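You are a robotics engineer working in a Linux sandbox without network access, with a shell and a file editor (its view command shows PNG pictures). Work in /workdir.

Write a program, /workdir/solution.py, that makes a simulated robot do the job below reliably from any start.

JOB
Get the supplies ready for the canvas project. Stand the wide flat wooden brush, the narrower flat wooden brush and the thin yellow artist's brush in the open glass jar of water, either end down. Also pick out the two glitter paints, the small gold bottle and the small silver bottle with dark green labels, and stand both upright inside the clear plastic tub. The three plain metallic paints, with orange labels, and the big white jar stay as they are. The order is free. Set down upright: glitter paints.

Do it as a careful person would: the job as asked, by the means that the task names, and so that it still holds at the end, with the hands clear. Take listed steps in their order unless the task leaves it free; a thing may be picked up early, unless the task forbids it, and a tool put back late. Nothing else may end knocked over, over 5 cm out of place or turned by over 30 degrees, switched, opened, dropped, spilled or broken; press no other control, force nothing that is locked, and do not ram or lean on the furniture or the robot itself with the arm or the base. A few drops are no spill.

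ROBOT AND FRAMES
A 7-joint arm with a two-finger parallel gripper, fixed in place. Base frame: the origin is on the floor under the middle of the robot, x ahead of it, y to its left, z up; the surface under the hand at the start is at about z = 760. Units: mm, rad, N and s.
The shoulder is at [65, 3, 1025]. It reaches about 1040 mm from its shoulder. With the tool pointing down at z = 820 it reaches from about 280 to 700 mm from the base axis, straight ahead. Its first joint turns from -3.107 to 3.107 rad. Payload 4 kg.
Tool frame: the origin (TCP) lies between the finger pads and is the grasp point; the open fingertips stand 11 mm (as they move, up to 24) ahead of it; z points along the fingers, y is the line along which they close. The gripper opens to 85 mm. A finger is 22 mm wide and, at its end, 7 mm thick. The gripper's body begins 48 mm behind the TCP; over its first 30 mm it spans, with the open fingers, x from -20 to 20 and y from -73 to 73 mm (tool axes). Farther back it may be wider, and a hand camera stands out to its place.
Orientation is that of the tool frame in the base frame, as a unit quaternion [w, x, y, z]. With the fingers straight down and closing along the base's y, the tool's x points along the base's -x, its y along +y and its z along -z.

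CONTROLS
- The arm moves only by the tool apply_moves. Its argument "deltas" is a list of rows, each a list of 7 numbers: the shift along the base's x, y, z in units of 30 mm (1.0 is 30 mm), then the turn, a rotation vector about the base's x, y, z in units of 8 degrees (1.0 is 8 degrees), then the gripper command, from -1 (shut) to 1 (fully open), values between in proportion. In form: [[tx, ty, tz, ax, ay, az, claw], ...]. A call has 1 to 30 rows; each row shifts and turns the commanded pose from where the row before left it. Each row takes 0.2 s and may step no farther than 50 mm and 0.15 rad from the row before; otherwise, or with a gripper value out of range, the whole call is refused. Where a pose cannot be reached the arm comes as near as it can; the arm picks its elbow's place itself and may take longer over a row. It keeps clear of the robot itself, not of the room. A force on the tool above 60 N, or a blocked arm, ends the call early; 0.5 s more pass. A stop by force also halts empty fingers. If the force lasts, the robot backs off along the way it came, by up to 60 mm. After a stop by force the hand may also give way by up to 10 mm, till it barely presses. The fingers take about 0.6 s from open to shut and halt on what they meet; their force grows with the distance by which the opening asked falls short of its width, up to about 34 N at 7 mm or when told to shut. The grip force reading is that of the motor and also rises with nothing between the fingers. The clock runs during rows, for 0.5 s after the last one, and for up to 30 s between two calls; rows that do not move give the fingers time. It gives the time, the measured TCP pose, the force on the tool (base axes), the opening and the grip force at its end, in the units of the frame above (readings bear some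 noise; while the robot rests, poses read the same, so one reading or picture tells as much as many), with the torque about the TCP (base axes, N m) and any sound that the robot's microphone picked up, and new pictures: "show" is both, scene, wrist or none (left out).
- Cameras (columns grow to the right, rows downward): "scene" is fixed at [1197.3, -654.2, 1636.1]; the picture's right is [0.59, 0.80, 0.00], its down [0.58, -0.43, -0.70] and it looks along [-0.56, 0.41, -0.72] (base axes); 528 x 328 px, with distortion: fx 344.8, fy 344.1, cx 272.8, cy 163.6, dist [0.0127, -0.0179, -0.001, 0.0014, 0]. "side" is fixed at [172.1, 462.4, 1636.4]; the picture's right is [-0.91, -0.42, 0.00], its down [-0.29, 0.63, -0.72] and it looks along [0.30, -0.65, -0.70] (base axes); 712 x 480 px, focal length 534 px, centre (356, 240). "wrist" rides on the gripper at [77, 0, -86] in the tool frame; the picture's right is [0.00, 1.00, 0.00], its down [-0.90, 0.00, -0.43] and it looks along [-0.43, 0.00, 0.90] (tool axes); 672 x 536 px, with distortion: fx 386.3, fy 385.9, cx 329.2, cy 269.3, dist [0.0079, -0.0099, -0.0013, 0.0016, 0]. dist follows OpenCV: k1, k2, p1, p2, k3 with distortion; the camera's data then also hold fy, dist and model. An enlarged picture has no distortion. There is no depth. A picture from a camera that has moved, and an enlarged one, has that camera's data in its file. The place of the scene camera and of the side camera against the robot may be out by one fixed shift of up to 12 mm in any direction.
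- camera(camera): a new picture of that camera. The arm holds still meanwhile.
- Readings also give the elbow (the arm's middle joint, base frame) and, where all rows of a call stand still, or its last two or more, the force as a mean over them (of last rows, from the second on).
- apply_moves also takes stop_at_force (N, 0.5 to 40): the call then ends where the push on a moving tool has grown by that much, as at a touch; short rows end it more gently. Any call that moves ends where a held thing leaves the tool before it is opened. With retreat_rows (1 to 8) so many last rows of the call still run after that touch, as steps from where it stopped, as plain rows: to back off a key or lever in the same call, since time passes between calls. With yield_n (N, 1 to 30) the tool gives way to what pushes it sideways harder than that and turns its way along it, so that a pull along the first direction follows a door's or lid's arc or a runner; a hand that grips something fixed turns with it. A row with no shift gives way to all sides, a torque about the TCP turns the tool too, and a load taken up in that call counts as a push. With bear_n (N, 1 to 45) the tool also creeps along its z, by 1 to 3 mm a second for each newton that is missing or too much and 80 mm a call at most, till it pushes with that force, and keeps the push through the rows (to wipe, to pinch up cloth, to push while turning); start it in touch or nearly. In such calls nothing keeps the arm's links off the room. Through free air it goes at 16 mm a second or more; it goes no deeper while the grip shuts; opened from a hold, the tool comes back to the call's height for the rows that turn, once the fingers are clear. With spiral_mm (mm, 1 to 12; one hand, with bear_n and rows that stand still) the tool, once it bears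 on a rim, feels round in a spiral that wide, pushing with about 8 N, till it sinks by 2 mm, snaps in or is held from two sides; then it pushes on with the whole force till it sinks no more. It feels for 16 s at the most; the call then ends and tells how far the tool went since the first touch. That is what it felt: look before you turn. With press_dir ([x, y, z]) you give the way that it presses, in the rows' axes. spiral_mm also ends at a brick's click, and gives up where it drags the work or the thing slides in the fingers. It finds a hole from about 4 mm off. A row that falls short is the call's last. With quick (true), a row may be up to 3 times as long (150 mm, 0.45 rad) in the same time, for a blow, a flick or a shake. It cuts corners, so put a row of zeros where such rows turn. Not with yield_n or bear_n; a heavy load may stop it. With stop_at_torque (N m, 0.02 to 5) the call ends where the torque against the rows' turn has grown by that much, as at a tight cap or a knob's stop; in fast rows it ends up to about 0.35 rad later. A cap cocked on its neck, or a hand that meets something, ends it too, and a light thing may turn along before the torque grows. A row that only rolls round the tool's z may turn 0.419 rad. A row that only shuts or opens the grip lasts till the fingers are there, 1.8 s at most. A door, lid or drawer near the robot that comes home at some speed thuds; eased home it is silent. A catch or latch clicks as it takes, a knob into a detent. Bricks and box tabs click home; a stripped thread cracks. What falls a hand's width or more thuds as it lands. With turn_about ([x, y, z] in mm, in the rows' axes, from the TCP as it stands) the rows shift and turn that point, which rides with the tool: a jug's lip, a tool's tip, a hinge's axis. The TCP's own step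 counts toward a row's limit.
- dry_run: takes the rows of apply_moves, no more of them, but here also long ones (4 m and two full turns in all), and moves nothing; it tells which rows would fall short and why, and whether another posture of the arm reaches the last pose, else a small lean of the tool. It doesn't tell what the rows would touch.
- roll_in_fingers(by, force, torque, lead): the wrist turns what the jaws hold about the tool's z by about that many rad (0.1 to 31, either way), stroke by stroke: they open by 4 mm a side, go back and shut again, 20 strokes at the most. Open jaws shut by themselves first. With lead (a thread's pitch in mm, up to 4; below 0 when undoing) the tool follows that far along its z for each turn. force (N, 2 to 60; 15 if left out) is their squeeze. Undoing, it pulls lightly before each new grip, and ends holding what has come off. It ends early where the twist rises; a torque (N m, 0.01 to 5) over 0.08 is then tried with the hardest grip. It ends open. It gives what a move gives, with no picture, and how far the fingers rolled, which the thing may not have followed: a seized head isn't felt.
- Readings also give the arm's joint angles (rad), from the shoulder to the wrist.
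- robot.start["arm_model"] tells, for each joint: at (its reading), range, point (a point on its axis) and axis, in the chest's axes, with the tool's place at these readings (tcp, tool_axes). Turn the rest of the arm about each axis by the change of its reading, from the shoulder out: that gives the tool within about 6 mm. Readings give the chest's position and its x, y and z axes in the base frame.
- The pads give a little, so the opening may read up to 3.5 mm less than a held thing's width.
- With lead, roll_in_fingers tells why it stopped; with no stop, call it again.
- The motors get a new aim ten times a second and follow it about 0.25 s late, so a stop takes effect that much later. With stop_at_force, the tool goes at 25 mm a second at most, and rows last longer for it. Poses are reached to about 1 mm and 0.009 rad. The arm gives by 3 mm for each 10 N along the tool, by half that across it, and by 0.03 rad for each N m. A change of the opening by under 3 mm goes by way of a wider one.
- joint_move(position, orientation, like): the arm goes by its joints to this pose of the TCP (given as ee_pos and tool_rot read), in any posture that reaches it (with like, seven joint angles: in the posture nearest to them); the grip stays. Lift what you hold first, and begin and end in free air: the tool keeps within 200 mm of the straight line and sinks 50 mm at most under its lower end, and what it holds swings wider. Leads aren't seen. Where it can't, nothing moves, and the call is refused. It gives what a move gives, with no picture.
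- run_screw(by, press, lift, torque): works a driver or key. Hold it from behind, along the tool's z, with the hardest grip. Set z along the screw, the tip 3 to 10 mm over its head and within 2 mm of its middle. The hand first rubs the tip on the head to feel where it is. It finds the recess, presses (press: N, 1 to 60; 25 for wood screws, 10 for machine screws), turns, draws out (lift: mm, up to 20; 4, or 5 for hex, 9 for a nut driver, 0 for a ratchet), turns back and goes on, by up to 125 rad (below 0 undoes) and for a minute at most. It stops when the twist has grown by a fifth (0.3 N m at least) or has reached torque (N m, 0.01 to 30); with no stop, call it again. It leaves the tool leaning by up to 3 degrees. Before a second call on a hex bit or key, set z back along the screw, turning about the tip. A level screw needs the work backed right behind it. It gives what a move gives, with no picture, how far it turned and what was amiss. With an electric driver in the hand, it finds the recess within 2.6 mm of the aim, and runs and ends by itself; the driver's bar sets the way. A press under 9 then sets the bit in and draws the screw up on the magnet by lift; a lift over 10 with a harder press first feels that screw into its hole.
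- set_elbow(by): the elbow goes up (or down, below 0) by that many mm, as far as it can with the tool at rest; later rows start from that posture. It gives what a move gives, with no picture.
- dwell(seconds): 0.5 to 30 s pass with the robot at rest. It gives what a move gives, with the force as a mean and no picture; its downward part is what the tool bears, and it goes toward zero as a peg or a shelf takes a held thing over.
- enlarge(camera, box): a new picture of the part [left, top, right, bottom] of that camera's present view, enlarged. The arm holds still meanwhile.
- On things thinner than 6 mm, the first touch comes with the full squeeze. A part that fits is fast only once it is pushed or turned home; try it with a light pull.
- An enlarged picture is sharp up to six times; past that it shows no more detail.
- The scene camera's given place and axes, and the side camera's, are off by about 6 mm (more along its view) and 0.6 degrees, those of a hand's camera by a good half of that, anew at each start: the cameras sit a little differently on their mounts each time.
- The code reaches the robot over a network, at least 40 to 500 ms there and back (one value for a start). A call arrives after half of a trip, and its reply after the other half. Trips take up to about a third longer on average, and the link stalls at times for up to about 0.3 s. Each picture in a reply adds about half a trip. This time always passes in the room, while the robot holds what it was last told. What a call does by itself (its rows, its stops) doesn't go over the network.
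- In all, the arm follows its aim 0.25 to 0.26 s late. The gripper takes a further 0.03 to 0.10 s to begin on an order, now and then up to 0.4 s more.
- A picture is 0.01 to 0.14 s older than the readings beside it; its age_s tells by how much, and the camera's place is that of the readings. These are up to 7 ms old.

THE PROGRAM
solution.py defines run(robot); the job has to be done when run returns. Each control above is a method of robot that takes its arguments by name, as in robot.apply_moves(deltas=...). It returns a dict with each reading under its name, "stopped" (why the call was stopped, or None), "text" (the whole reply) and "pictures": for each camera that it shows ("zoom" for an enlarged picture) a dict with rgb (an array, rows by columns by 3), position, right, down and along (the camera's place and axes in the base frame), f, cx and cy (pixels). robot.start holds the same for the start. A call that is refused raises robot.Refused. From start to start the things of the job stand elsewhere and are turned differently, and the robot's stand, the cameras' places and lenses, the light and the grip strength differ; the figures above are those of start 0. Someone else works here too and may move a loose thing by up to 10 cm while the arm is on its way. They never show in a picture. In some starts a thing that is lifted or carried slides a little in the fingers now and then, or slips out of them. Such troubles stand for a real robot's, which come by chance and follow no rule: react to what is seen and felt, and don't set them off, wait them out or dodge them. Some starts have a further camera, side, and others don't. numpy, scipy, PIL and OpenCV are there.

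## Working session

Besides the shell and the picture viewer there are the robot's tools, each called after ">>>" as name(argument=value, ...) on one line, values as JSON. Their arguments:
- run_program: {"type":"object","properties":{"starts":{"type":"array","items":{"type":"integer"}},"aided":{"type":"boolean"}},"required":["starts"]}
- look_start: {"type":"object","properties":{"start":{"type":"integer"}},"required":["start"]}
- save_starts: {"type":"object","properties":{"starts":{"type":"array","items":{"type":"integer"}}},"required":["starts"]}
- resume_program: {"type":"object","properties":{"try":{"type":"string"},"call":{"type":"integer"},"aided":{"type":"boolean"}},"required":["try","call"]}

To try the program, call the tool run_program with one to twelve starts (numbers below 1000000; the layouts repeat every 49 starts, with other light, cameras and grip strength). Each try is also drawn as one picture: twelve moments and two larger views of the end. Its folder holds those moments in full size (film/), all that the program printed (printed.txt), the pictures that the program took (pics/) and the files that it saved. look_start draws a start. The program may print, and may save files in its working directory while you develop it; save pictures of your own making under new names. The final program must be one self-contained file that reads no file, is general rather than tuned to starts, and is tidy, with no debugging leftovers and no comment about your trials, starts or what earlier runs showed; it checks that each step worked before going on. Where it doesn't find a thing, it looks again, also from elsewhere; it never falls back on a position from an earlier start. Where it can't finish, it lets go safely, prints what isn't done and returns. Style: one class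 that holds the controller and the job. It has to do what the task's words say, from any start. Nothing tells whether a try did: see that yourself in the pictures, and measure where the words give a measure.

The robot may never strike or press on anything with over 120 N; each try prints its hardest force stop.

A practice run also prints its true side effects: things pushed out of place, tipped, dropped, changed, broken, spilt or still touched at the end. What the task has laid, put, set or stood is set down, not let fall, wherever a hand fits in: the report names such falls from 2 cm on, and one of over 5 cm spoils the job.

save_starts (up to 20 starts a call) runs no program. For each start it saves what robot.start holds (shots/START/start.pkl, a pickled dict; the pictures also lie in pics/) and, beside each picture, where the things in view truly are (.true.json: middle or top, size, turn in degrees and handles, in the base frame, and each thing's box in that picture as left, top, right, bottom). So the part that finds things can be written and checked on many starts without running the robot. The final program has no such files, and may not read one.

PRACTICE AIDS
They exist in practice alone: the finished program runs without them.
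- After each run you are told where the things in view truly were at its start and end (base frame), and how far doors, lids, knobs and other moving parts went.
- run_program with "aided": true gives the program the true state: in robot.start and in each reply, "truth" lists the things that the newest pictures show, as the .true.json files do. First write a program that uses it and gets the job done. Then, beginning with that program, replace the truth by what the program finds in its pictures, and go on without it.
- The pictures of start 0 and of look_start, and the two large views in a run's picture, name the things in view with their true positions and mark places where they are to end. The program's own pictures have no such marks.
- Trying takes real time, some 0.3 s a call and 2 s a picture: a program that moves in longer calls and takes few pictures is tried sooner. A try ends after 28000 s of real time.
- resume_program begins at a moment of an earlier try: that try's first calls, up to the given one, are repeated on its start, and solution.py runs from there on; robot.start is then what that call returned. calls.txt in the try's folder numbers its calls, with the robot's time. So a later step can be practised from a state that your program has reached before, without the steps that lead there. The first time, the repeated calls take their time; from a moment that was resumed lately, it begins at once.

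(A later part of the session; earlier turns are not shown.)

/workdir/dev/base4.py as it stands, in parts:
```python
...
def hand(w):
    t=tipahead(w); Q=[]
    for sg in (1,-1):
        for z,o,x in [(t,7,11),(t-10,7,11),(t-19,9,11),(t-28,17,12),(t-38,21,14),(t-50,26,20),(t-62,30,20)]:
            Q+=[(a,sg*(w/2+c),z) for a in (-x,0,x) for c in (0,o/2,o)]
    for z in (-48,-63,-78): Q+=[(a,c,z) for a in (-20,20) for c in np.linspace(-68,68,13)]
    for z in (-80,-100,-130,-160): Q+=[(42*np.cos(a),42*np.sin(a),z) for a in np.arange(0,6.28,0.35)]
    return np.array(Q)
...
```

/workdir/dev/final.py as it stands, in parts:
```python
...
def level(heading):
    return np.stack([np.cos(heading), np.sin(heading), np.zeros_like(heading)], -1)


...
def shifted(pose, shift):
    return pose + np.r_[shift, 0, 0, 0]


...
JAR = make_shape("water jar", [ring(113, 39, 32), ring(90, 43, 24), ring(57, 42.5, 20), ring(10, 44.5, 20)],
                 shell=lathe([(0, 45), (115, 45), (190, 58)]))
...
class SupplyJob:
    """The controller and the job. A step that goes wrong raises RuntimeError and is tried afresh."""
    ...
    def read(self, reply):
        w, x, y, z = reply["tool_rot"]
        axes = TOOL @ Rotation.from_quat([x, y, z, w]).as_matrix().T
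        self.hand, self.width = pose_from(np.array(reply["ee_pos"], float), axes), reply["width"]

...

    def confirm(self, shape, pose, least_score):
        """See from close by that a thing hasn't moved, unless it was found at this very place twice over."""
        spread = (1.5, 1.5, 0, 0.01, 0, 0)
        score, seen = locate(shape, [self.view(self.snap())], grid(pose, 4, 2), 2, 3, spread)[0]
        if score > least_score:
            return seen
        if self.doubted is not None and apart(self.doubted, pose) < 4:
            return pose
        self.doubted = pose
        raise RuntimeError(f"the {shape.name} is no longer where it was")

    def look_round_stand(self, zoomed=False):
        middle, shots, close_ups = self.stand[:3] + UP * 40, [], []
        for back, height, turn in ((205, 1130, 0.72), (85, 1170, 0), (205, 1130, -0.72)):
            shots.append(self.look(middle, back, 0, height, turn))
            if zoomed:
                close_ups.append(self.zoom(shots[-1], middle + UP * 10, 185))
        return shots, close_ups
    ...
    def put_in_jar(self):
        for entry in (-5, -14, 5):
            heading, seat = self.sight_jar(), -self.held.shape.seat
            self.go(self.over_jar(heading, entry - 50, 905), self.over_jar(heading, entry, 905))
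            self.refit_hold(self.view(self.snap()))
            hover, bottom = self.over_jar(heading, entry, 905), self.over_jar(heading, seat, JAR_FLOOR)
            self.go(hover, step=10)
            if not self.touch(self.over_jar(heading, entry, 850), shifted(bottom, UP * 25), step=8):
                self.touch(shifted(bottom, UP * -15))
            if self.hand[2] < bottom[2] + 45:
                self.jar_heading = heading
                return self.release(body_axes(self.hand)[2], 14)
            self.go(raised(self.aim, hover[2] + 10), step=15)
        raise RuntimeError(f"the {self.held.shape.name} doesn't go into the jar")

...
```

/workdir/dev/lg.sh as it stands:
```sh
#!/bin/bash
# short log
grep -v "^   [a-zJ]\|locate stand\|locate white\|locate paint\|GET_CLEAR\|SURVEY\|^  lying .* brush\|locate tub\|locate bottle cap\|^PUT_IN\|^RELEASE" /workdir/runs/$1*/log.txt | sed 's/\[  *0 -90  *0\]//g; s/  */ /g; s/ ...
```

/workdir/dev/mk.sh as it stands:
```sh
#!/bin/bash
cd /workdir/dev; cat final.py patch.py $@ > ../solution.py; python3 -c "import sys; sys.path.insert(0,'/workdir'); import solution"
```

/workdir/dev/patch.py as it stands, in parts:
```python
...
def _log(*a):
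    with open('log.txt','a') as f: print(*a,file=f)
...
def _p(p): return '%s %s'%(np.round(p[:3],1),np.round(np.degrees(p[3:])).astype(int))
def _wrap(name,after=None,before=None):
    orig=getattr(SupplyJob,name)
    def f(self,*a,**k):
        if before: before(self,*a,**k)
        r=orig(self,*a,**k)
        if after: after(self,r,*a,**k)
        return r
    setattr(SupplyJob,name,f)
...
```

>>> run_program(starts=[1046,1047,1048,1052,1053,1054,1056,1057], aided=true)

```text
start 1046: the program ran to its end; ended at 416 s after 223 calls; force stops 0; side effects: none; picture: runs/022_start1046/film.png
truly, at the start (base frame, mm): wide chip brush middle [686.0, -132.0, 803.0], turned -10.0 degrees; rinsing jar middle [378.0, -50.0, 817.0], turned 42.0 degrees; round display stand middle [904.0, -66.0, 794.0], turned -90.0 degrees; narrow chip brush middle [682.0, -88.0, 806.0], turned -6.0 degrees; yellow artist brush middle [675.0, -64.0, 802.0], turned 0.0 degrees; gold glitter paint bottle middle [865.0, 43.0, 867.0], turned -93.0 degrees; clear mixing tub middle [843.0, -67.0, 854.0], turned -90.0 degrees; silver glitter paint bottle middle [889.0, 12.0, 867.0], turned -76.0 degrees; small white canvas middle [600.0, -575.0, 768.0], turned -90.0 degrees; white rag middle [718.0, -251.0, 770.0]
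truly, at the end (base frame, mm): wide chip brush middle [686.0, -132.0, 803.0], turned -10.0 degrees; rinsing jar middle [378.0, -50.0, 817.0], turned 42.0 degrees; round display stand middle [904.0, -66.0, 794.0], turned -90.0 degrees; narrow chip brush middle [682.0, -88.0, 806.0], turned -6.0 degrees; yellow artist brush middle [675.0, -64.0, 802.0], turned 0.0 degrees; gold glitter paint bottle middle [866.0, -69.0, 871.0], turned -78.0 degrees; clear mixing tub middle [843.0, -67.0, 854.0], turned -90.0 degrees; silver glitter paint bottle middle [821.0, -65.0, 871.0], turned -57.0 degrees; silver glitter paint flip lid middle [820.0, -65.0, 923.0], turned to -0.0 degrees (shut 0.0, open 150.0); black bottle cap middle [821.0, -65.0, 912.0], turned -57.0 degrees; gold glitter paint flip lid middle [866.0, -69.0, 923.0], turned to -0.0 degrees (shut 0.0, open 150.0); black bottle cap middle [866.0, -69.0, 912.0], turned -78.0 degrees; brown jar lid middle [961.0, -40.0, 945.0], turned -89.0 degrees; gold paint flip lid middle [911.0, -122.0, 919.0], turned to -0.0 degrees (shut 0.0, open 150.0); black bottle cap middle [911.0, -122.0, 908.0], turned -98.0 degrees; base paint jar middle [961.0, -40.0, 885.0], turned -89.0 degrees
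truly, parts that move: pearl paint flip lid turns from 0 (shut) to 150 (open) degrees: -0 at the start, -0 to -0 on the way, -0 at the end; gold paint flip lid turns from 0 (shut) to 150 (open) degrees: -0 at the start, -0 to -0 on the way, -0 at the end; silver paint flip lid turns from 0 (shut) to 150 (open) degrees: -0 at the start, -0 to -0 on the way, -0 at the end; silver glitter paint flip lid turns from 0 (shut) to 150 (open) degrees: -0 at the start, -0 to -0 on the way, -0 at the end; gold glitter paint flip lid turns from 0 (shut) to 150 (open) degrees: -0 at the start, -0 to -0 on the way, -0 at the end
Setback: the paint bottle slipped out of the fingers
Setback: the paint bottle slipped out of the fingers
Done.

start 1047: the program ran to its end; ended at 492 s after 224 calls; force stops 0; side effects: none; picture: runs/022_start1047/film.png
truly, at the start (base frame, mm): wide chip brush middle [686.0, -132.0, 803.0], turned -10.0 degrees; rinsing jar middle [316.0, -473.0, 817.0], turned -21.0 degrees; round display stand middle [904.0, -66.0, 794.0], turned -90.0 degrees; narrow chip brush middle [682.0, -88.0, 806.0], turned -6.0 degrees; yellow artist brush middle [675.0, -64.0, 802.0], turned 0.0 degrees; gold glitter paint bottle middle [865.0, 43.0, 867.0], turned -93.0 degrees; clear mixing tub middle [843.0, -67.0, 854.0], turned -90.0 degrees; silver glitter paint bottle middle [889.0, 12.0, 867.0], turned -76.0 degrees
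truly, at the end (base frame, mm): wide chip brush middle [686.0, -132.0, 803.0], turned -10.0 degrees; rinsing jar middle [316.0, -473.0, 817.0], turned -21.0 degrees; round display stand middle [904.0, -65.0, 794.0], turned -90.0 degrees; narrow chip brush middle [682.0, -88.0, 806.0], turned -6.0 degrees; yellow artist brush middle [675.0, -64.0, 802.0], turned 0.0 degrees; gold glitter paint bottle middle [866.0, -68.0, 871.0], turned -68.0 degrees; clear mixing tub middle [843.0, -67.0, 854.0], turned -90.0 degrees; silver glitter paint bottle middle [822.0, -65.0, 871.0], turned -56.0 degrees; silver glitter paint flip lid middle [821.0, -65.0, 923.0], turned to -0.0 degrees (shut 0.0, open 150.0); black bottle cap middle [822.0, -65.0, 912.0], turned -56.0 degrees; gold glitter paint flip lid middle [866.0, -68.0, 923.0], turned to -0.0 degrees (shut 0.0, open 150.0); black bottle cap middle [866.0, -68.0, 912.0], turned -68.0 degrees; brown jar lid middle [961.0, -40.0, 945.0], turned -89.0 degrees; gold paint flip lid middle [911.0, -122.0, 919.0], turned to -0.0 degrees (shut 0.0, open 150.0); black bottle cap middle [911.0, -122.0, 908.0], turned -98.0 degrees; base paint jar middle [961.0, -40.0, 885.0], turned -89.0 degrees
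truly, parts that move: pearl paint flip lid turns from 0 (shut) to 150 (open) degrees: -0 at the start, -0 to -0 on the way, -0 at the end; gold paint flip lid turns from 0 (shut) to 150 (open) degrees: -0 at the start, -0 to -0 on the way, -0 at the end; silver paint flip lid turns from 0 (shut) to 150 (open) degrees: -0 at the start, -0 to -0 on the way, -0 at the end; silver glitter paint flip lid turns from 0 (shut) to 150 (open) degrees: -0 at the start, -0 to -0 on the way, -0 at the end; gold glitter paint flip lid turns from 0 (shut) to 150 (open) degrees: -0 at the start, -0 to -0 on the way, -0 at the end
Setback: the paint bottle slipped out of the fingers
Setback: the paint bottle slipped out of the fingers
Done.

start 1048: the program ran to its end; ended at 392 s after 224 calls; force stops 0; side effects: none; picture: runs/022_start1048/film.png
truly, at the start (base frame, mm): wide chip brush middle [686.0, -132.0, 803.0], turned -10.0 degrees; rinsing jar middle [353.0, -309.0, 817.0], turned -18.0 degrees; round display stand middle [904.0, -66.0, 794.0], turned -90.0 degrees; narrow chip brush middle [682.0, -88.0, 806.0], turned -6.0 degrees; yellow artist brush middle [675.0, -64.0, 802.0], turned 0.0 degrees; gold glitter paint bottle middle [865.0, 43.0, 867.0], turned -93.0 degrees; clear mixing tub middle [843.0, -67.0, 854.0], turned -90.0 degrees; silver glitter paint bottle middle [889.0, 12.0, 867.0], turned -76.0 degrees; drop cloth middle [643.0, -91.0, 763.0]
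truly, at the end (base frame, mm): wide chip brush middle [686.0, -132.0, 803.0], turned -10.0 degrees; rinsing jar middle [353.0, -309.0, 817.0], turned -18.0 degrees; round display stand middle [904.0, -66.0, 794.0], turned -90.0 degrees; narrow chip brush middle [682.0, -88.0, 806.0], turned -6.0 degrees; yellow artist brush middle [675.0, -64.0, 802.0], turned 0.0 degrees; gold glitter paint bottle middle [865.0, -69.0, 871.0], turned -63.0 degrees; clear mixing tub middle [843.0, -67.0, 854.0], turned -90.0 degrees; silver glitter paint bottle middle [821.0, -65.0, 871.0], turned -56.0 degrees; silver glitter paint flip lid middle [821.0, -65.0, 923.0], turned to -0.0 degrees (shut 0.0, open 150.0); black bottle cap middle [821.0, -65.0, 912.0], turned -56.0 degrees; gold glitter paint flip lid middle [865.0, -69.0, 923.0], turned to -0.0 degrees (shut 0.0, open 150.0); black bottle cap middle [865.0, -69.0, 912.0], turned -63.0 degrees; brown jar lid middle [961.0, -40.0, 945.0], turned -89.0 degrees; gold paint flip lid middle [911.0, -122.0, 919.0], turned to -0.0 degrees (shut 0.0, open 150.0); black bottle cap middle [911.0, -122.0, 908.0], turned -98.0 degrees; base paint jar middle [961.0, -40.0, 885.0], turned -89.0 degrees
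truly, parts that move: pearl paint flip lid turns from 0 (shut) to 150 (open) degrees: -0 at the start, -0 to -0 on the way, -0 at the end; gold paint flip lid turns from 0 (shut) to 150 (open) degrees: -0 at the start, -0 to -0 on the way, -0 at the end; silver paint flip lid turns from 0 (shut) to 150 (open) degrees: -0 at the start, -0 to -0 on the way, -0 at the end; silver glitter paint flip lid turns from 0 (shut) to 150 (open) degrees: -0 at the start, -0 to -0 on the way, -0 at the end; gold glitter paint flip lid turns from 0 (shut) to 150 (open) degrees: -0 at the start, -0 to -0 on the way, -0 at the end
Setback: the paint bottle slipped out of the fingers
Setback: the paint bottle slipped out of the fingers
Done.

start 1052: the program ran to its end; ended at 434 s after 223 calls; force stops 0; side effects: none; picture: runs/022_start1052/film.png
truly, at the start (base frame, mm): wide chip brush middle [686.0, -132.0, 803.0], turned -10.0 degrees; rinsing jar middle [385.0, -392.0, 817.0], turned 45.0 degrees; round display stand middle [904.0, -66.0, 794.0], turned -90.0 degrees; narrow chip brush middle [682.0, -88.0, 806.0], turned -6.0 degrees; yellow artist brush middle [675.0, -64.0, 802.0], turned 0.0 degrees; gold glitter paint bottle middle [865.0, 43.0, 867.0], turned -93.0 degrees; clear mixing tub middle [843.0, -67.0, 854.0], turned -90.0 degrees; silver glitter paint bottle middle [889.0, 12.0, 867.0], turned -76.0 degrees
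truly, at the end (base frame, mm): wide chip brush middle [686.0, -132.0, 803.0], turned -10.0 degrees; rinsing jar middle [385.0, -392.0, 817.0], turned 45.0 degrees; round display stand middle [904.0, -66.0, 794.0], turned -90.0 degrees; narrow chip brush middle [682.0, -88.0, 806.0], turned -6.0 degrees; yellow artist brush middle [675.0, -64.0, 802.0], turned 0.0 degrees; gold glitter paint bottle middle [866.0, -67.0, 871.0], turned -76.0 degrees; clear mixing tub middle [843.0, -67.0, 854.0], turned -90.0 degrees; silver glitter paint bottle middle [821.0, -66.0, 871.0], turned -56.0 degrees; silver glitter paint flip lid middle [821.0, -66.0, 923.0], turned to -0.0 degrees (shut 0.0, open 150.0); black bottle cap middle [821.0, -66.0, 912.0], turned -56.0 degrees; gold glitter paint flip lid middle [866.0, -67.0, 923.0], turned to -0.0 degrees (shut 0.0, open 150.0); black bottle cap middle [866.0, -67.0, 912.0], turned -76.0 degrees; brown jar lid middle [961.0, -40.0, 945.0], turned -89.0 degrees; gold paint flip lid middle [911.0, -122.0, 919.0], turned to -0.0 degrees (shut 0.0, open 150.0); black bottle cap middle [911.0, -122.0, 908.0], turned -98.0 degrees; base paint jar middle [961.0, -40.0, 885.0], turned -89.0 degrees
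truly, parts that move: pearl paint flip lid turns from 0 (shut) to 150 (open) degrees: -0 at the start, -0 to -0 on the way, -0 at the end; gold paint flip lid turns from 0 (shut) to 150 (open) degrees: -0 at the start, -0 to -0 on the way, -0 at the end; silver paint flip lid turns from 0 (shut) to 150 (open) degrees: -0 at the start, -0 to -0 on the way, -0 at the end; silver glitter paint flip lid turns from 0 (shut) to 150 (open) degrees: -0 at the start, -0 to -0 on the way, -0 at the end; gold glitter paint flip lid turns from 0 (shut) to 150 (open) degrees: -0 at the start, -0 to -0 on the way, -0 at the end
Setback: the paint bottle slipped out of the fingers
Setback: the paint bottle slipped out of the fingers
Done.

start 1053: the program ran to its end; ended at 410 s after 224 calls; force stops 0; side effects: none; picture: runs/022_start1053/film.png
truly, at the start (base frame, mm): wide chip brush middle [686.0, -132.0, 803.0], turned -10.0 degrees; rinsing jar middle [337.0, -383.0, 817.0], turned -15.0 degrees; round display stand middle [904.0, -66.0, 794.0], turned -90.0 degrees; narrow chip brush middle [682.0, -88.0, 806.0], turned -6.0 degrees; yellow artist brush middle [675.0, -64.0, 802.0], turned 0.0 degrees; gold glitter paint bottle middle [865.0, 43.0, 867.0], turned -93.0 degrees; clear mixing tub middle [843.0, -67.0, 854.0], turned -90.0 degrees; silver glitter paint bottle middle [889.0, 12.0, 867.0], turned -76.0 degrees
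truly, at the end (base frame, mm): wide chip brush middle [686.0, -132.0, 803.0], turned -10.0 degrees; rinsing jar middle [337.0, -383.0, 817.0], turned -15.0 degrees; round display stand middle [904.0, -66.0, 794.0], turned -90.0 degrees; narrow chip brush middle [682.0, -88.0, 806.0], turned -6.0 degrees; yellow artist brush middle [675.0, -64.0, 802.0], turned 0.0 degrees; gold glitter paint bottle middle [866.0, -68.0, 871.0], turned -60.0 degrees; clear mixing tub middle [843.0, -67.0, 854.0], turned -90.0 degrees; silver glitter paint bottle middle [821.0, -64.0, 871.0], turned -58.0 degrees; silver glitter paint flip lid middle [821.0, -64.0, 923.0], turned to -0.0 degrees (shut 0.0, open 150.0); black bottle cap middle [821.0, -64.0, 912.0], turned -58.0 degrees; gold glitter paint flip lid middle [866.0, -68.0, 923.0], turned to -0.0 degrees (shut 0.0, open 150.0); black bottle cap middle [866.0, -68.0, 912.0], turned -60.0 degrees; brown jar lid middle [961.0, -40.0, 945.0], turned -89.0 degrees; gold paint flip lid middle [911.0, -122.0, 919.0], turned to -0.0 degrees (shut 0.0, open 150.0); black bottle cap middle [911.0, -122.0, 908.0], turned -98.0 degrees; base paint jar middle [961.0, -40.0, 885.0], turned -89.0 degrees
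truly, parts that move: pearl paint flip lid turns from 0 (shut) to 150 (open) degrees: -0 at the start, -0 to -0 on the way, -0 at the end; gold paint flip lid turns from 0 (shut) to 150 (open) degrees: -0 at the start, -0 to -0 on the way, -0 at the end; silver paint flip lid turns from 0 (shut) to 150 (open) degrees: -0 at the start, -0 to -0 on the way, -0 at the end; silver glitter paint flip lid turns from 0 (shut) to 150 (open) degrees: -0 at the start, -0 to -0 on the way, -0 at the end; gold glitter paint flip lid turns from 0 (shut) to 150 (open) degrees: -0 at the start, -0 to -0 on the way, -0 at the end
Setback: the paint bottle slipped out of the fingers
Setback: the paint bottle slipped out of the fingers
Done.

start 1054: the program ran to its end; ended at 403 s after 223 calls; force stops 0; side effects: none; picture: runs/022_start1054/film.png
truly, at the start (base frame, mm): wide chip brush middle [686.0, -132.0, 803.0], turned -10.0 degrees; rinsing jar middle [310.0, -494.0, 817.0], turned 109.0 degrees; round display stand middle [904.0, -66.0, 794.0], turned -90.0 degrees; narrow chip brush middle [682.0, -88.0, 806.0], turned -6.0 degrees; yellow artist brush middle [675.0, -64.0, 802.0], turned 0.0 degrees; gold glitter paint bottle middle [865.0, 43.0, 867.0], turned -93.0 degrees; clear mixing tub middle [843.0, -67.0, 854.0], turned -90.0 degrees; silver glitter paint bottle middle [889.0, 12.0, 867.0], turned -76.0 degrees
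truly, at the end (base frame, mm): wide chip brush middle [686.0, -132.0, 803.0], turned -10.0 degrees; rinsing jar middle [310.0, -494.0, 817.0], turned 109.0 degrees; round display stand middle [904.0, -66.0, 794.0], turned -90.0 degrees; narrow chip brush middle [682.0, -88.0, 806.0], turned -6.0 degrees; yellow artist brush middle [675.0, -64.0, 802.0], turned 0.0 degrees; gold glitter paint bottle middle [866.0, -68.0, 871.0], turned -44.0 degrees; clear mixing tub middle [843.0, -67.0, 854.0], turned -90.0 degrees; silver glitter paint bottle middle [822.0, -65.0, 871.0], turned -71.0 degrees; silver glitter paint flip lid middle [821.0, -65.0, 923.0], turned to 0.0 degrees (shut 0.0, open 150.0); black bottle cap middle [822.0, -65.0, 912.0], turned -71.0 degrees; gold glitter paint flip lid middle [866.0, -68.0, 923.0], turned to -0.0 degrees (shut 0.0, open 150.0); black bottle cap middle [866.0, -68.0, 912.0], turned -44.0 degrees; brown jar lid middle [961.0, -40.0, 945.0], turned -89.0 degrees; gold paint flip lid middle [911.0, -122.0, 919.0], turned to -0.0 degrees (shut 0.0, open 150.0); black bottle cap middle [911.0, -122.0, 908.0], turned -98.0 degrees; base paint jar middle [961.0, -40.0, 885.0], turned -89.0 degrees
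truly, parts that move: pearl paint flip lid turns from 0 (shut) to 150 (open) degrees: -0 at the start, -0 to -0 on the way, -0 at the end; gold paint flip lid turns from 0 (shut) to 150 (open) degrees: -0 at the start, -0 to -0 on the way, -0 at the end; silver paint flip lid turns from 0 (shut) to 150 (open) degrees: -0 at the start, -0 to -0 on the way, -0 at the end; silver glitter paint flip lid turns from 0 (shut) to 150 (open) degrees: -0 at the start, -0 to 0.1 on the way, 0 at the end; gold glitter paint flip lid turns from 0 (shut) to 150 (open) degrees: -0 at the start, -0 to -0 on the way, -0 at the end
Setback: the paint bottle slipped out of the fingers
Setback: the paint bottle slipped out of the fingers
Done.

start 1056: the program ran to its end; ended at 392 s after 224 calls; force stops 0; side effects: none; picture: runs/022_start1056/film.png
truly, at the start (base frame, mm): wide chip brush middle [686.0, -132.0, 803.0], turned -10.0 degrees; rinsing jar middle [337.0, -373.0, 817.0], turned 52.0 degrees; round display stand middle [904.0, -66.0, 794.0], turned -90.0 degrees; narrow chip brush middle [682.0, -88.0, 806.0], turned -6.0 degrees; yellow artist brush middle [675.0, -64.0, 802.0], turned 0.0 degrees; gold glitter paint bottle middle [865.0, 43.0, 867.0], turned -93.0 degrees; clear mixing tub middle [843.0, -67.0, 854.0], turned -90.0 degrees; silver glitter paint bottle middle [889.0, 12.0, 867.0], turned -76.0 degrees
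truly, at the end (base frame, mm): wide chip brush middle [686.0, -132.0, 803.0], turned -10.0 degrees; rinsing jar middle [337.0, -373.0, 817.0], turned 52.0 degrees; round display stand middle [904.0, -66.0, 794.0], turned -90.0 degrees; narrow chip brush middle [682.0, -88.0, 806.0], turned -6.0 degrees; yellow artist brush middle [675.0, -64.0, 802.0], turned 0.0 degrees; gold glitter paint bottle middle [866.0, -68.0, 871.0], turned -73.0 degrees; clear mixing tub middle [843.0, -67.0, 854.0], turned -90.0 degrees; silver glitter paint bottle middle [822.0, -65.0, 871.0], turned -56.0 degrees; silver glitter paint flip lid middle [822.0, -65.0, 923.0], turned to -0.0 degrees (shut 0.0, open 150.0); black bottle cap middle [822.0, -65.0, 912.0], turned -56.0 degrees; gold glitter paint flip lid middle [866.0, -68.0, 923.0], turned to -0.0 degrees (shut 0.0, open 150.0); black bottle cap middle [866.0, -68.0, 912.0], turned -73.0 degrees; brown jar lid middle [961.0, -40.0, 945.0], turned -89.0 degrees; gold paint flip lid middle [911.0, -122.0, 919.0], turned to -0.0 degrees (shut 0.0, open 150.0); black bottle cap middle [911.0, -122.0, 908.0], turned -98.0 degrees; base paint jar middle [961.0, -40.0, 885.0], turned -89.0 degrees
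truly, parts that move: pearl paint flip lid turns from 0 (shut) to 150 (open) degrees: -0 at the start, -0 to -0 on the way, -0 at the end; gold paint flip lid turns from 0 (shut) to 150 (open) degrees: -0 at the start, -0 to -0 on the way, -0 at the end; silver paint flip lid turns from 0 (shut) to 150 (open) degrees: -0 at the start, -0 to -0 on the way, -0 at the end; silver glitter paint flip lid turns from 0 (shut) to 150 (open) degrees: -0 at the start, -0 to -0 on the way, -0 at the end; gold glitter paint flip lid turns from 0 (shut) to 150 (open) degrees: -0 at the start, -0 to -0 on the way, -0 at the end
Setback: the paint bottle slipped out of the fingers
Setback: the paint bottle slipped out of the fingers
Done.

start 1057: the program ran to its end; ended at 751 s after 348 calls; force stops 0; side effects: none; picture: runs/022_start1057/film.png
truly, at the start (base frame, mm): wide chip brush middle [686.0, -32.0, 803.0], turned -10.0 degrees; rinsing jar middle [262.0, -399.0, 817.0], turned -150.0 degrees; round display stand middle [904.0, 34.0, 794.0], turned -90.0 degrees; narrow chip brush middle [682.0, 12.0, 806.0], turned -6.0 degrees; yellow artist brush middle [675.0, 36.0, 802.0], turned 0.0 degrees; gold glitter paint bottle middle [865.0, 143.0, 867.0], turned -93.0 degrees; clear mixing tub middle [843.0, 33.0, 854.0], turned -90.0 degrees; silver glitter paint bottle middle [889.0, 112.0, 867.0], turned -76.0 degrees
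truly, at the end (base frame, mm): wide chip brush middle [682.0, -33.0, 802.0], turned -10.0 degrees; rinsing jar middle [262.0, -399.0, 817.0], turned -150.0 degrees; round display stand middle [904.0, 35.0, 794.0], turned -90.0 degrees; narrow chip brush middle [679.0, 13.0, 806.0], turned -6.0 degrees; yellow artist brush middle [672.0, 37.0, 802.0], turned 0.0 degrees; gold glitter paint bottle middle [828.0, 34.0, 871.0], turned -124.0 degrees; clear mixing tub middle [843.0, 33.0, 854.0], turned -90.0 degrees; silver glitter paint bottle middle [867.0, 35.0, 871.0], turned -53.0 degrees; gold glitter paint flip lid middle [827.0, 34.0, 923.0], turned to -0.0 degrees (shut 0.0, open 150.0); black bottle cap middle [828.0, 34.0, 912.0], turned -124.0 degrees; silver glitter paint flip lid middle [867.0, 35.0, 923.0], turned to -0.0 degrees (shut 0.0, open 150.0); black bottle cap middle [867.0, 35.0, 912.0], turned -53.0 degrees; brown jar lid middle [961.0, 60.0, 945.0], turned -89.0 degrees; gold paint flip lid middle [911.0, -22.0, 919.0], turned to -0.0 degrees (shut 0.0, open 150.0); black bottle cap middle [911.0, -22.0, 908.0], turned -98.0 degrees; pearl paint flip lid middle [885.0, -68.0, 919.0], turned to -0.0 degrees (shut 0.0, open 150.0)
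truly, parts that move: pearl paint flip lid turns from 0 (shut) to 150 (open) degrees: -0 at the start, -0 to -0 on the way, -0 at the end; gold paint flip lid turns from 0 (shut) to 150 (open) degrees: -0 at the start, -0 to -0 on the way, -0 at the end; silver paint flip lid turns from 0 (shut) to 150 (open) degrees: -0 at the start, -0 to -0 on the way, -0 at the end; silver glitter paint flip lid turns from 0 (shut) to 150 (open) degrees: -0 at the start, -0 to -0 on the way, -0 at the end; gold glitter paint flip lid turns from 0 (shut) to 150 (open) degrees: -0 at the start, -0 to -0 on the way, -0 at the end
Setback: the paint bottle slipped out of the fingers
Setback: the paint bottle slipped out of the fingers
Done.
```

```bash
cd /workdir; dev/lg.sh 022_start1057 150; grep -h "^PICK" runs/022_start10{46,47,48,52}/log.txt | sed 's/  */ /g' | cut -c1-110
```

```text
 locate water jar [260.4 -400.4 760,] [0.64, 0.62, 0.5, 0.36, 0.31, 0.27, 0.26]
STAND tub [843,34.4] wj [960.4 61,] bar -4.34 [865,144.] -2.79 [889,113.] -3.31 [910,-21.] -5.38 [885,-67.] -5.93 [929,-84.] -6.01
PICK bottle [864.6 144.1 872,] room 7.7 open 38 hold [39,0.79 13,] hand [857.1 149.4 920.2] [-36 -45 0]
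DROP INJECTED row 1
PRINT Setback: the bottle slipped out of the fingers
STAND tub [842.9 34.4] wj [960.3 61.1] bar -4.34 [889,113.] -3.22 [910,-21.] -5.44 [929,-84.] -5.89 [885,-67.] -5.93
 lying fallen bottle 1.18 [935,163.7 840,] [11 2 0]; 0.76 [924.2 168.5 857.4] [18 -18 0]; 0.75 [1036.4 128.1 838.5] [90 -3 0];
 settle [935,163.7 840,] [11 2 0] -> 1.16 0.74 [933.4 163.4 839.5] [12 -2 0]
FALLEN [933.4 163.4 839.5] [12 -2 0]
PICK bottle [889,113.3 872,] room 8.0 open 38 hold [39,0.87 13,] hand [881.1 115.9 921,] [-18 -40 0]
DROP INJECTED row 0
PRINT Setback: the bottle slipped out of the fingers
STAND tub [843.1 34.4] wj [960.4 61.2] bar -4.34 [891,114.] -3.20 [910,-21.] -5.41 [885,-67.] -5.92 [929,-84.] -5.96
 lying fallen bottle 1.18 [933.4 163.3 839.4] [12 -3 0]; 0.88 [1090.1 40.6 796.3] [27 2 0]; 0.84 [1055.5 97.4 857.2] [121 -19 0];
 settle [933.4 163.3 839.4] [12 -3 0] -> 1.19 0.76 [933.4 163.3 839.6] [12 -3 0]
FALLEN [933.4 163.3 839.6] [12 -3 0]
PICK bottle [891.2 114,872,] room 7.4 open 38 hold [39,0.87 13,] hand [883.5 117.2 921,] [-23 -40 0]
STAND tub [843,34.4] wj [960.4 61.1] bar -4.34 [867,36.] -3.14 [910,-21.] -5.11 [885,-67.] -5.94 [929,-84.] -6.03
 lying fallen bottle 1.11 [934.9 163.6 839.1] [13 1 0]; 0.81 [1007.3 143.1 831.1] [130 -2 0]; 0.79 [1050.9 137.3 805.8] [107 -7 0];
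 settle [934.9 163.6 839.1] [13 1 0] -> 1.22 0.76 [933.3 163.2 839.7] [12 -3 0]
FALLEN [933.3 163.2 839.7] [12 -3 0]
 locate fallen bottle [934.2 163.3 839.7] [12 -3 0] [1.49, 1.49]
PICK bottle [933.3 163.2 839.7] [12 -3 0] room 5.4 open 46 hold [-24,-0.52 19,] hand [898.9 160.3 853.8] [22 -32 -19]
SET_ASIDE real 841
STAND tub [842.8 34.2] wj [960.1 61.1] bar -4.34 [867,36.] -3.16 [910,-21.] -5.08 [929,-84.] -5.95 [885,-66.] -5.96
 lying fallen bottle 1.29 [548.7 20,773,] [273 -2 0]; 1.20 [548.3 22.6 777.1] [273 -12 0]; 0.74 [511.6 -156,870.6] [201 -80 0];
 settle [548.7 20,773,] [273 -2 0] -> 1.24 0.89 [548.1 20.9 780.6] [274 4 0]
FALLEN [548.1 20.9 780.6] [274 4 0]
 locate fallen bottle [548.6 17.9 780.6] [273 4 0] [1.07, 1.07]
PICK bottle [548.1 20.9 780.6] [274 4 0] room 16.5 open 46 hold [12,0.7 15,] hand [549.6 -1.4 790.5] [-86 44 0]
STAND tub [843.1 34.4] wj [960.3 61.1] bar -4.06 [828,34.] -3.07 [867,36.] -3.10 [910,-21.] -5.02 [885,-66.] -5.89 [929,-84.] -5.97
PRINT Done.
END real 1241
PICK paint bottle [865.2 42.3 872. ] [ 0 -90 0] room 7.8 open 38 hold [39. 0.87 13. ] hand [858.6 47.3 921. ] 
PICK paint bottle [864.3 41.5 872. ] [ 0 -90 0] room 7.9 open 38 hold [39. 0.87 13. ] hand [857.7 46.6 921. ] 
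PICK paint bottle [863.1 41.4 872. ] [ 0 -90 0] room 7.0 open 38 hold [39. 1.05 13. ] hand [857.1 43.9 922.3] 
PICK paint bottle [889.8 11.2 872. ] [ 0 -90 0] room 8.8 open 38 hold [39. 0.96 13. ] hand [883. 14.2 921.6] [
PICK paint bottle [865.9 44.3 872. ] [ 0 -90 0] room 7.6 open 38 hold [39. 0.87 13. ] hand [859.2 49.3 921. ] 
PICK paint bottle [865.9 44.8 872. ] [ 0 -90 0] room 7.8 open 38 hold [39. 0.87 13. ] hand [859.2 49.8 921. ] 
PICK paint bottle [863.5 43.8 872. ] [ 0 -90 0] room 8.3 open 38 hold [39. 0.96 13. ] hand [857.2 47.7 921.6] 
PICK paint bottle [890.1 13.1 872. ] [ 0 -90 0] room 8.4 open 38 hold [39. 0.96 13. ] hand [883.3 16.1 921.6] 
PICK paint bottle [864.4 42.2 872. ] [ 0 -90 0] room 7.8 open 38 hold [39. 0.87 13. ] hand [857.7 47.2 921. ] 
PICK paint bottle [864.6 42.4 872. ] [ 0 -90 0] room 7.7 open 38 hold [39. 0.87 13. ] hand [858. 47.4 921. ] [
PICK paint bottle [863.4 40.8 872. ] [ 0 -90 0] room 7.8 open 38 hold [39. 0.87 13. ] hand [856.8 45.9 921. ] 
PICK paint bottle [888.9 11. 872. ] [ 0 -90 0] room 8.6 open 38 hold [39. 0.96 13. ] hand [882.1 14.1 921.6] [
PICK paint bottle [865. 42.4 872. ] [ 0 -90 0] room 7.7 open 38 hold [39. 0.87 13. ] hand [858.3 47.5 921. ] [
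PICK paint bottle [863.1 42. 872. ] [ 0 -90 0] room 8.2 open 38 hold [39. 0.96 13. ] hand [856.7 46. 921.6] [-
PICK paint bottle [863.3 41.2 872. ] [ 0 -90 0] room 6.6 open 38 hold [39. 1.05 13. ] hand [857.3 43.7 922.3] 
PICK paint bottle [889.2 11.4 872. ] [ 0 -90 0] room 8.7 open 38 hold [39. 0.96 13. ] hand [882.4 14.5 921.6] 
```

```bash
cd /workdir/dev; python3 - <<'E'
s=open('final.py').read()
def rep(a,b):
    global s
    assert s.count(a)==1,(s.count(a),a)
    s=s.replace(a,b)
rep('''    def confirm(self, shape, pose, least_score):
        """See from close by that a thing hasn't moved, unless it was found at this very place twice over."""
''','''    def still_there(self, shape, pose, least_score):
        """A thing's pose from close by, or None if it has moved. Found twice over at one place, it hasn't."""
''')
rep('''        self.doubted = pose
        raise RuntimeError(f"the {shape.name} is no longer where it was")
''','''        self.doubted = pose
        return None

    def confirm(self, shape, pose, least_score):
        seen = self.still_there(shape, pose, least_score)
        if seen is None:
            raise RuntimeError(f"the {shape.name} is no longer where it was")
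        return seen
''')
rep('''            if self.hand[2] < bottom[2] + 45:
''','''            if self.hand[2] < bottom[2] + 45 and self.still_there(JAR, self.jar, 0.25) is not None:
''')
open('final.py','w').write(s)
E
cat > x3.py <<'E'
SKIP_PAINT=False
_r=np.random.default_rng(); _done=set()
_fb=SupplyJob.find_brush
def fb(self,shape):
    f=_fb(self,shape)
    if f and shape.name not in _done and _r.random()<0.5:
        sh=_r.uniform(20,100)*level(np.array(_r.uniform(1.5,3.6))); f[shape.name]=(shape,shifted(f[shape.name][1],sh)); _log('FAKE brush',sh.round())
    _done.add(shape.name); return f
SupplyJob.find_brush=fb
_sj=SupplyJob.sight_jar
def sj(self):
    h=_sj(self); k='jar'+self.held.shape.name
    if k not in _done and _r.random()<0.5:
        sh=_r.uniform(30,100)*level(np.array(_r.uniform(0,6.3))); self.jar=shifted(self.jar,sh); _log('FAKE jar',sh.round())
    _done.add(k); return h
SupplyJob.sight_jar=sj
_wrap('still_there',lambda s,r,sh,p,l:_log('STILL',sh.name,len(_shots)-1,_p(p),r is not None))
_pb=SupplyJob.pick_bottle
def pb(self,pose,grasp):
    if 'bot' not in _done:
        _done.add('bot'); sh=_r.uniform(15,60)*level(np.array(_r.uniform(1.6,2.8))); pose=shifted(pose,sh); grasp.hand=shifted(grasp.hand,sh); _log('FAKE bottle',sh.round())
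    return _pb(self,pose,grasp)
SupplyJob.pick_bottle=pb
E
bash mk.sh x3.py
```

```text
(no output)
```

>>> run_program(starts=[1046,1049,1050,1055,1057,1058], aided=true)

```text
start 1046: the program ran to its end; ended at 888 s after 459 calls; force stops 0; side effects: none; picture: runs/023_start1046/film.png
truly, at the start (base frame, mm): wide chip brush middle [686.0, -132.0, 803.0], turned -10.0 degrees; rinsing jar middle [378.0, -50.0, 817.0], turned 42.0 degrees; round display stand middle [904.0, -66.0, 794.0], turned -90.0 degrees; narrow chip brush middle [682.0, -88.0, 806.0], turned -6.0 degrees; yellow artist brush middle [675.0, -64.0, 802.0], turned 0.0 degrees; gold glitter paint bottle middle [865.0, 43.0, 867.0], turned -93.0 degrees; clear mixing tub middle [843.0, -67.0, 854.0], turned -90.0 degrees; silver glitter paint bottle middle [889.0, 12.0, 867.0], turned -76.0 degrees; small white canvas middle [600.0, -575.0, 768.0], turned -90.0 degrees; white rag middle [718.0, -251.0, 770.0]
truly, at the end (base frame, mm): wide chip brush middle [382.0, -70.0, 852.0], turned 98.0 degrees; rinsing jar middle [378.0, -50.0, 817.0], turned 42.0 degrees; round display stand middle [904.0, -66.0, 794.0], turned -90.0 degrees; narrow chip brush middle [379.0, -62.0, 851.0], turned 98.0 degrees; yellow artist brush middle [379.0, -46.0, 847.0], turned 99.0 degrees; gold glitter paint bottle middle [865.0, -69.0, 871.0], turned -60.0 degrees; clear mixing tub middle [843.0, -67.0, 854.0], turned -90.0 degrees; silver glitter paint bottle middle [821.0, -66.0, 871.0], turned -67.0 degrees; silver glitter paint flip lid middle [821.0, -66.0, 923.0], turned to -0.0 degrees (shut 0.0, open 150.0); black bottle cap middle [821.0, -66.0, 912.0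], turned -67.0 degrees; gold glitter paint flip lid middle [865.0, -69.0, 923.0], turned to -0.0 degrees (shut 0.0, open 150.0); black bottle cap middle [865.0, -68.0, 912.0], turned -60.0 degrees; brown jar lid middle [961.0, -40.0, 945.0], turned -89.0 degrees; gold paint flip lid middle [911.0, -122.0, 919.0], turned to -0.0 degrees (shut 0.0, open 150.0); black bottle cap middle [911.0, -122.0, 908.0], turned -98.0 degrees; base paint jar middle [961.0, -40.0, 885.0], turned -89.0 degrees
truly, parts that move: pearl paint flip lid turns from 0 (shut) to 150 (open) degrees: -0 at the start, -0 to -0 on the way, -0 at the end; gold paint flip lid turns from 0 (shut) to 150 (open) degrees: -0 at the start, -0 to -0 on the way, -0 at the end; silver paint flip lid turns from 0 (shut) to 150 (open) degrees: -0 at the start, -0 to -0 on the way, -0 at the end; silver glitter paint flip lid turns from 0 (shut) to 150 (open) degrees: -0 at the start, -0 to 0.1 on the way, -0 at the end; gold glitter paint flip lid turns from 0 (shut) to 150 (open) degrees: -0 at the start, -0 to -0 on the way, -0 at the end
Setback: the yellow brush is no longer where it was
Setback: the bottle cap is no longer where it was
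Done.

start 1049: the program ran to its end; ended at 891 s after 407 calls; force stops 0; side effects: none; picture: runs/023_start1049/film.png
truly, at the start (base frame, mm): wide chip brush middle [686.0, -182.0, 803.0], turned -10.0 degrees; rinsing jar middle [280.0, -439.0, 817.0], turned -123.0 degrees; round display stand middle [904.0, -116.0, 794.0], turned -90.0 degrees; narrow chip brush middle [682.0, -138.0, 806.0], turned -6.0 degrees; yellow artist brush middle [675.0, -114.0, 802.0], turned 0.0 degrees; gold glitter paint bottle middle [865.0, -7.0, 867.0], turned -93.0 degrees; clear mixing tub middle [843.0, -117.0, 854.0], turned -90.0 degrees; silver glitter paint bottle middle [889.0, -38.0, 867.0], turned -76.0 degrees; zip bag middle [723.0, -18.0, 789.0]; drop cloth middle [643.0, -141.0, 763.0]
truly, at the end (base frame, mm): wide chip brush middle [271.0, -457.0, 852.0], turned 64.0 degrees; rinsing jar middle [280.0, -439.0, 817.0], turned -123.0 degrees; round display stand middle [904.0, -116.0, 794.0], turned -90.0 degrees; narrow chip brush middle [275.0, -449.0, 851.0], turned 63.0 degrees; yellow artist brush middle [283.0, -437.0, 847.0], turned 65.0 degrees; gold glitter paint bottle middle [866.0, -121.0, 871.0], turned -65.0 degrees; clear mixing tub middle [843.0, -117.0, 854.0], turned -90.0 degrees; silver glitter paint bottle middle [821.0, -114.0, 871.0], turned -61.0 degrees; silver glitter paint flip lid middle [821.0, -114.0, 923.0], turned to 0.0 degrees (shut 0.0, open 150.0); black bottle cap middle [821.0, -114.0, 912.0], turned -61.0 degrees; gold glitter paint flip lid middle [866.0, -121.0, 923.0], turned to -0.0 degrees (shut 0.0, open 150.0); black bottle cap middle [866.0, -121.0, 912.0], turned -65.0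 degrees; brown jar lid middle [961.0, -90.0, 945.0], turned -89.0 degrees; gold paint flip lid middle [911.0, -172.0, 919.0], turned to -0.0 degrees (shut 0.0, open 150.0); black bottle cap middle [911.0, -172.0, 908.0], turned -98.0 degrees; base paint jar middle [961.0, -90.0, 885.0], turned -89.0 degrees
truly, parts that move: pearl paint flip lid turns from 0 (shut) to 150 (open) degrees: -0 at the start, -0 to -0 on the way, -0 at the end; gold paint flip lid turns from 0 (shut) to 150 (open) degrees: -0 at the start, -0 to -0 on the way, -0 at the end; silver paint flip lid turns from 0 (shut) to 150 (open) degrees: -0 at the start, -0 to -0 on the way, -0 at the end; silver glitter paint flip lid turns from 0 (shut) to 150 (open) degrees: -0 at the start, -0 to 0.1 on the way, 0 at the end; gold glitter paint flip lid turns from 0 (shut) to 150 (open) degrees: -0 at the start, -0 to -0 on the way, -0 at the end
Setback: the wide brush is no longer where it was
Setback: the bottle cap is no longer where it was
Done.

start 1050: the program ran to its end; ended at 869 s after 438 calls; force stops 0; side effects: none; picture: runs/023_start1050/film.png
truly, at the start (base frame, mm): wide chip brush middle [686.0, -132.0, 803.0], turned -10.0 degrees; rinsing jar middle [293.0, -372.0, 817.0], turned 74.0 degrees; round display stand middle [904.0, -66.0, 794.0], turned -90.0 degrees; narrow chip brush middle [682.0, -88.0, 806.0], turned -6.0 degrees; yellow artist brush middle [675.0, -64.0, 802.0], turned 0.0 degrees; gold glitter paint bottle middle [865.0, 43.0, 867.0], turned -93.0 degrees; clear mixing tub middle [843.0, -67.0, 854.0], turned -90.0 degrees; silver glitter paint bottle middle [889.0, 12.0, 867.0], turned -76.0 degrees; drop cloth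 middle [643.0, -90.0, 763.0]
truly, at the end (base frame, mm): wide chip brush middle [284.0, -391.0, 852.0], turned 59.0 degrees; rinsing jar middle [293.0, -372.0, 817.0], turned 74.0 degrees; round display stand middle [904.0, -66.0, 794.0], turned -90.0 degrees; narrow chip brush middle [288.0, -382.0, 851.0], turned 62.0 degrees; yellow artist brush middle [293.0, -368.0, 847.0], turned 62.0 degrees; gold glitter paint bottle middle [866.0, -68.0, 871.0], turned -61.0 degrees; clear mixing tub middle [843.0, -67.0, 854.0], turned -90.0 degrees; silver glitter paint bottle middle [822.0, -65.0, 871.0], turned -56.0 degrees; silver glitter paint flip lid middle [822.0, -65.0, 923.0], turned to -0.0 degrees (shut 0.0, open 150.0); black bottle cap middle [822.0, -65.0, 912.0], turned -56.0 degrees; gold glitter paint flip lid middle [866.0, -68.0, 923.0], turned to -0.0 degrees (shut 0.0, open 150.0); black bottle cap middle [866.0, -68.0, 912.0], turned -61.0 degrees; brown jar lid middle [961.0, -40.0, 945.0], turned -89.0 degrees; gold paint flip lid middle [911.0, -122.0, 919.0], turned to -0.0 degrees (shut 0.0, open 150.0); black bottle cap middle [911.0, -122.0, 908.0], turned -98.0 degrees; base paint jar middle [961.0, -40.0, 885.0], turned -89.0 degrees
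truly, parts that move: pearl paint flip lid turns from 0 (shut) to 150 (open) degrees: -0 at the start, -0 to -0 on the way, -0 at the end; gold paint flip lid turns from 0 (shut) to 150 (open) degrees: -0 at the start, -0 to -0 on the way, -0 at the end; silver paint flip lid turns from 0 (shut) to 150 (open) degrees: -0 at the start, -0 to -0 on the way, -0 at the end; silver glitter paint flip lid turns from 0 (shut) to 150 (open) degrees: -0 at the start, -0 to -0 on the way, -0 at the end; gold glitter paint flip lid turns from 0 (shut) to 150 (open) degrees: -0 at the start, -0 to -0 on the way, -0 at the end
Setback: the bottle cap is no longer where it was
Done.

start 1055: the program ran to its end; ended at 862 s after 407 calls; force stops 0; side effects: none; picture: runs/023_start1055/film.png
truly, at the start (base frame, mm): wide chip brush middle [427.0, -543.0, 803.0], turned -55.0 degrees; rinsing jar middle [11.0, -493.0, 817.0], turned 178.0 degrees; round display stand middle [628.0, -650.0, 794.0], turned -135.0 degrees; narrow chip brush middle [455.0, -509.0, 806.0], turned -51.0 degrees; yellow artist brush middle [467.0, -487.0, 802.0], turned -45.0 degrees; gold glitter paint bottle middle [678.0, -546.0, 867.0], turned -138.0 degrees; clear mixing tub middle [585.0, -608.0, 854.0], turned -135.0 degrees; silver glitter paint bottle middle [673.0, -585.0, 867.0], turned -121.0 degrees
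truly, at the end (base frame, mm): wide chip brush middle [-7.0, -503.0, 852.0], turned 33.0 degrees; rinsing jar middle [11.0, -493.0, 817.0], turned 178.0 degrees; round display stand middle [628.0, -650.0, 794.0], turned -135.0 degrees; narrow chip brush middle [1.0, -499.0, 851.0], turned 33.0 degrees; yellow artist brush middle [13.0, -491.0, 847.0], turned 33.0 degrees; gold glitter paint bottle middle [601.0, -624.0, 871.0], turned -100.0 degrees; clear mixing tub middle [585.0, -608.0, 854.0], turned -135.0 degrees; silver glitter paint bottle middle [570.0, -593.0, 871.0], turned -106.0 degrees; silver glitter paint flip lid middle [569.0, -593.0, 923.0], turned to -0.0 degrees (shut 0.0, open 150.0); black bottle cap middle [570.0, -593.0, 912.0], turned -106.0 degrees; gold glitter paint flip lid middle [601.0, -624.0, 923.0], turned to -0.0 degrees (shut 0.0, open 150.0); black bottle cap middle [601.0, -624.0, 912.0], turned -100.0 degrees; brown jar lid middle [687.0, -672.0, 945.0], turned -134.0 degrees; gold paint flip lid middle [593.0, -695.0, 919.0], turned to -0.0 degrees (shut 0.0, open 150.0); black bottle cap middle [593.0, -695.0, 908.0], turned -143.0 degrees; base paint jar middle [687.0, -672.0, 885.0], turned -134.0 degrees
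truly, parts that move: pearl paint flip lid turns from 0 (shut) to 150 (open) degrees: -0 at the start, -0 to -0 on the way, -0 at the end; gold paint flip lid turns from 0 (shut) to 150 (open) degrees: -0 at the start, -0 to -0 on the way, -0 at the end; silver paint flip lid turns from 0 (shut) to 150 (open) degrees: -0 at the start, -0 to -0 on the way, -0 at the end; silver glitter paint flip lid turns from 0 (shut) to 150 (open) degrees: -0 at the start, -0 to -0 on the way, -0 at the end; gold glitter paint flip lid turns from 0 (shut) to 150 (open) degrees: -0 at the start, -0 to -0 on the way, -0 at the end
Setback: the narrow brush is no longer where it was
Setback: the bottle cap is no longer where it was
Done.

start 1057: the program ran to its end; ended at 883 s after 417 calls; force stops 0; side effects: none; picture: runs/023_start1057/film.png
truly, at the start (base frame, mm): wide chip brush middle [686.0, -32.0, 803.0], turned -10.0 degrees; rinsing jar middle [262.0, -399.0, 817.0], turned -150.0 degrees; round display stand middle [904.0, 34.0, 794.0], turned -90.0 degrees; narrow chip brush middle [682.0, 12.0, 806.0], turned -6.0 degrees; yellow artist brush middle [675.0, 36.0, 802.0], turned 0.0 degrees; gold glitter paint bottle middle [865.0, 143.0, 867.0], turned -93.0 degrees; clear mixing tub middle [843.0, 33.0, 854.0], turned -90.0 degrees; silver glitter paint bottle middle [889.0, 112.0, 867.0], turned -76.0 degrees
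truly, at the end (base frame, mm): wide chip brush middle [252.0, -416.0, 852.0], turned 61.0 degrees; rinsing jar middle [262.0, -399.0, 817.0], turned -150.0 degrees; round display stand middle [904.0, 34.0, 794.0], turned -90.0 degrees; narrow chip brush middle [256.0, -408.0, 852.0], turned 61.0 degrees; yellow artist brush middle [263.0, -395.0, 847.0], turned 59.0 degrees; gold glitter paint bottle middle [867.0, 36.0, 871.0], turned -55.0 degrees; clear mixing tub middle [843.0, 33.0, 854.0], turned -90.0 degrees; silver glitter paint bottle middle [822.0, 33.0, 871.0], turned -56.0 degrees; silver glitter paint flip lid middle [822.0, 33.0, 923.0], turned to -0.0 degrees (shut 0.0, open 150.0); black bottle cap middle [822.0, 33.0, 912.0], turned -56.0 degrees; gold glitter paint flip lid middle [867.0, 36.0, 923.0], turned to -0.0 degrees (shut 0.0, open 150.0); black bottle cap middle [867.0, 36.0, 912.0], turned -55.0 degrees; brown jar lid middle [961.0, 60.0, 945.0], turned -89.0 degrees; gold paint flip lid middle [911.0, -22.0, 919.0], turned to -0.0 degrees (shut 0.0, open 150.0); black bottle cap middle [911.0, -22.0, 908.0], turned -98.0 degrees; pearl paint flip lid middle [885.0, -68.0, 919.0], turned to -0.0 degrees (shut 0.0, open 150.0)
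truly, parts that move: pearl paint flip lid turns from 0 (shut) to 150 (open) degrees: -0 at the start, -0 to -0 on the way, -0 at the end; gold paint flip lid turns from 0 (shut) to 150 (open) degrees: -0 at the start, -0 to -0 on the way, -0 at the end; silver paint flip lid turns from 0 (shut) to 150 (open) degrees: -0 at the start, -0 to -0 on the way, -0 at the end; silver glitter paint flip lid turns from 0 (shut) to 150 (open) degrees: -0 at the start, -0 to -0 on the way, -0 at the end; gold glitter paint flip lid turns from 0 (shut) to 150 (open) degrees: -0 at the start, -0 to -0 on the way, -0 at the end
Setback: the bottle cap is no longer where it was
Done.

start 1058: the program ran to its end; ended at 817 s after 427 calls; force stops 0; side effects: none; picture: runs/023_start1058/film.png
truly, at the start (base frame, mm): wide chip brush middle [686.0, -82.0, 803.0], turned -10.0 degrees; rinsing jar middle [308.0, -166.0, 817.0], turned 87.0 degrees; round display stand middle [904.0, -16.0, 794.0], turned -90.0 degrees; narrow chip brush middle [682.0, -38.0, 806.0], turned -6.0 degrees; yellow artist brush middle [675.0, -14.0, 802.0], turned 0.0 degrees; gold glitter paint bottle middle [865.0, 93.0, 867.0], turned -93.0 degrees; clear mixing tub middle [843.0, -17.0, 854.0], turned -90.0 degrees; silver glitter paint bottle middle [889.0, 62.0, 867.0], turned -76.0 degrees
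truly, at the end (base frame, mm): wide chip brush middle [302.0, -185.0, 852.0], turned 76.0 degrees; rinsing jar middle [308.0, -166.0, 817.0], turned 87.0 degrees; round display stand middle [904.0, -16.0, 794.0], turned -90.0 degrees; narrow chip brush middle [304.0, -176.0, 852.0], turned 73.0 degrees; yellow artist brush middle [310.0, -162.0, 847.0], turned 73.0 degrees; gold glitter paint bottle middle [866.0, -16.0, 871.0], turned -55.0 degrees; clear mixing tub middle [843.0, -17.0, 854.0], turned -90.0 degrees; silver glitter paint bottle middle [822.0, -16.0, 871.0], turned -56.0 degrees; silver glitter paint flip lid middle [822.0, -16.0, 923.0], turned to -0.0 degrees (shut 0.0, open 150.0); black bottle cap middle [822.0, -16.0, 912.0], turned -56.0 degrees; gold glitter paint flip lid middle [866.0, -17.0, 923.0], turned to -0.0 degrees (shut 0.0, open 150.0); black bottle cap middle [866.0, -16.0, 912.0], turned -55.0 degrees; brown jar lid middle [961.0, 10.0, 945.0], turned -89.0 degrees; gold paint flip lid middle [911.0, -72.0, 919.0], turned to -0.0 degrees (shut 0.0, open 150.0); black bottle cap middle [911.0, -72.0, 908.0], turned -98.0 degrees; base paint jar middle [961.0, 10.0, 885.0], turned -89.0 degrees
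truly, parts that move: pearl paint flip lid turns from 0 (shut) to 150 (open) degrees: -0 at the start, -0 to -0 on the way, -0 at the end; gold paint flip lid turns from 0 (shut) to 150 (open) degrees: -0 at the start, -0 to -0 on the way, -0 at the end; silver paint flip lid turns from 0 (shut) to 150 (open) degrees: -0 at the start, -0 to -0 on the way, -0 at the end; silver glitter paint flip lid turns from 0 (shut) to 150 (open) degrees: -0 at the start, -0 to -0 on the way, -0 at the end; gold glitter paint flip lid turns from 0 (shut) to 150 (open) degrees: -0 at the start, -0 to -0 on the way, -0 at the end
Setback: the yellow brush is no longer where it was
Setback: the bottle cap is no longer where it was
Done.
```

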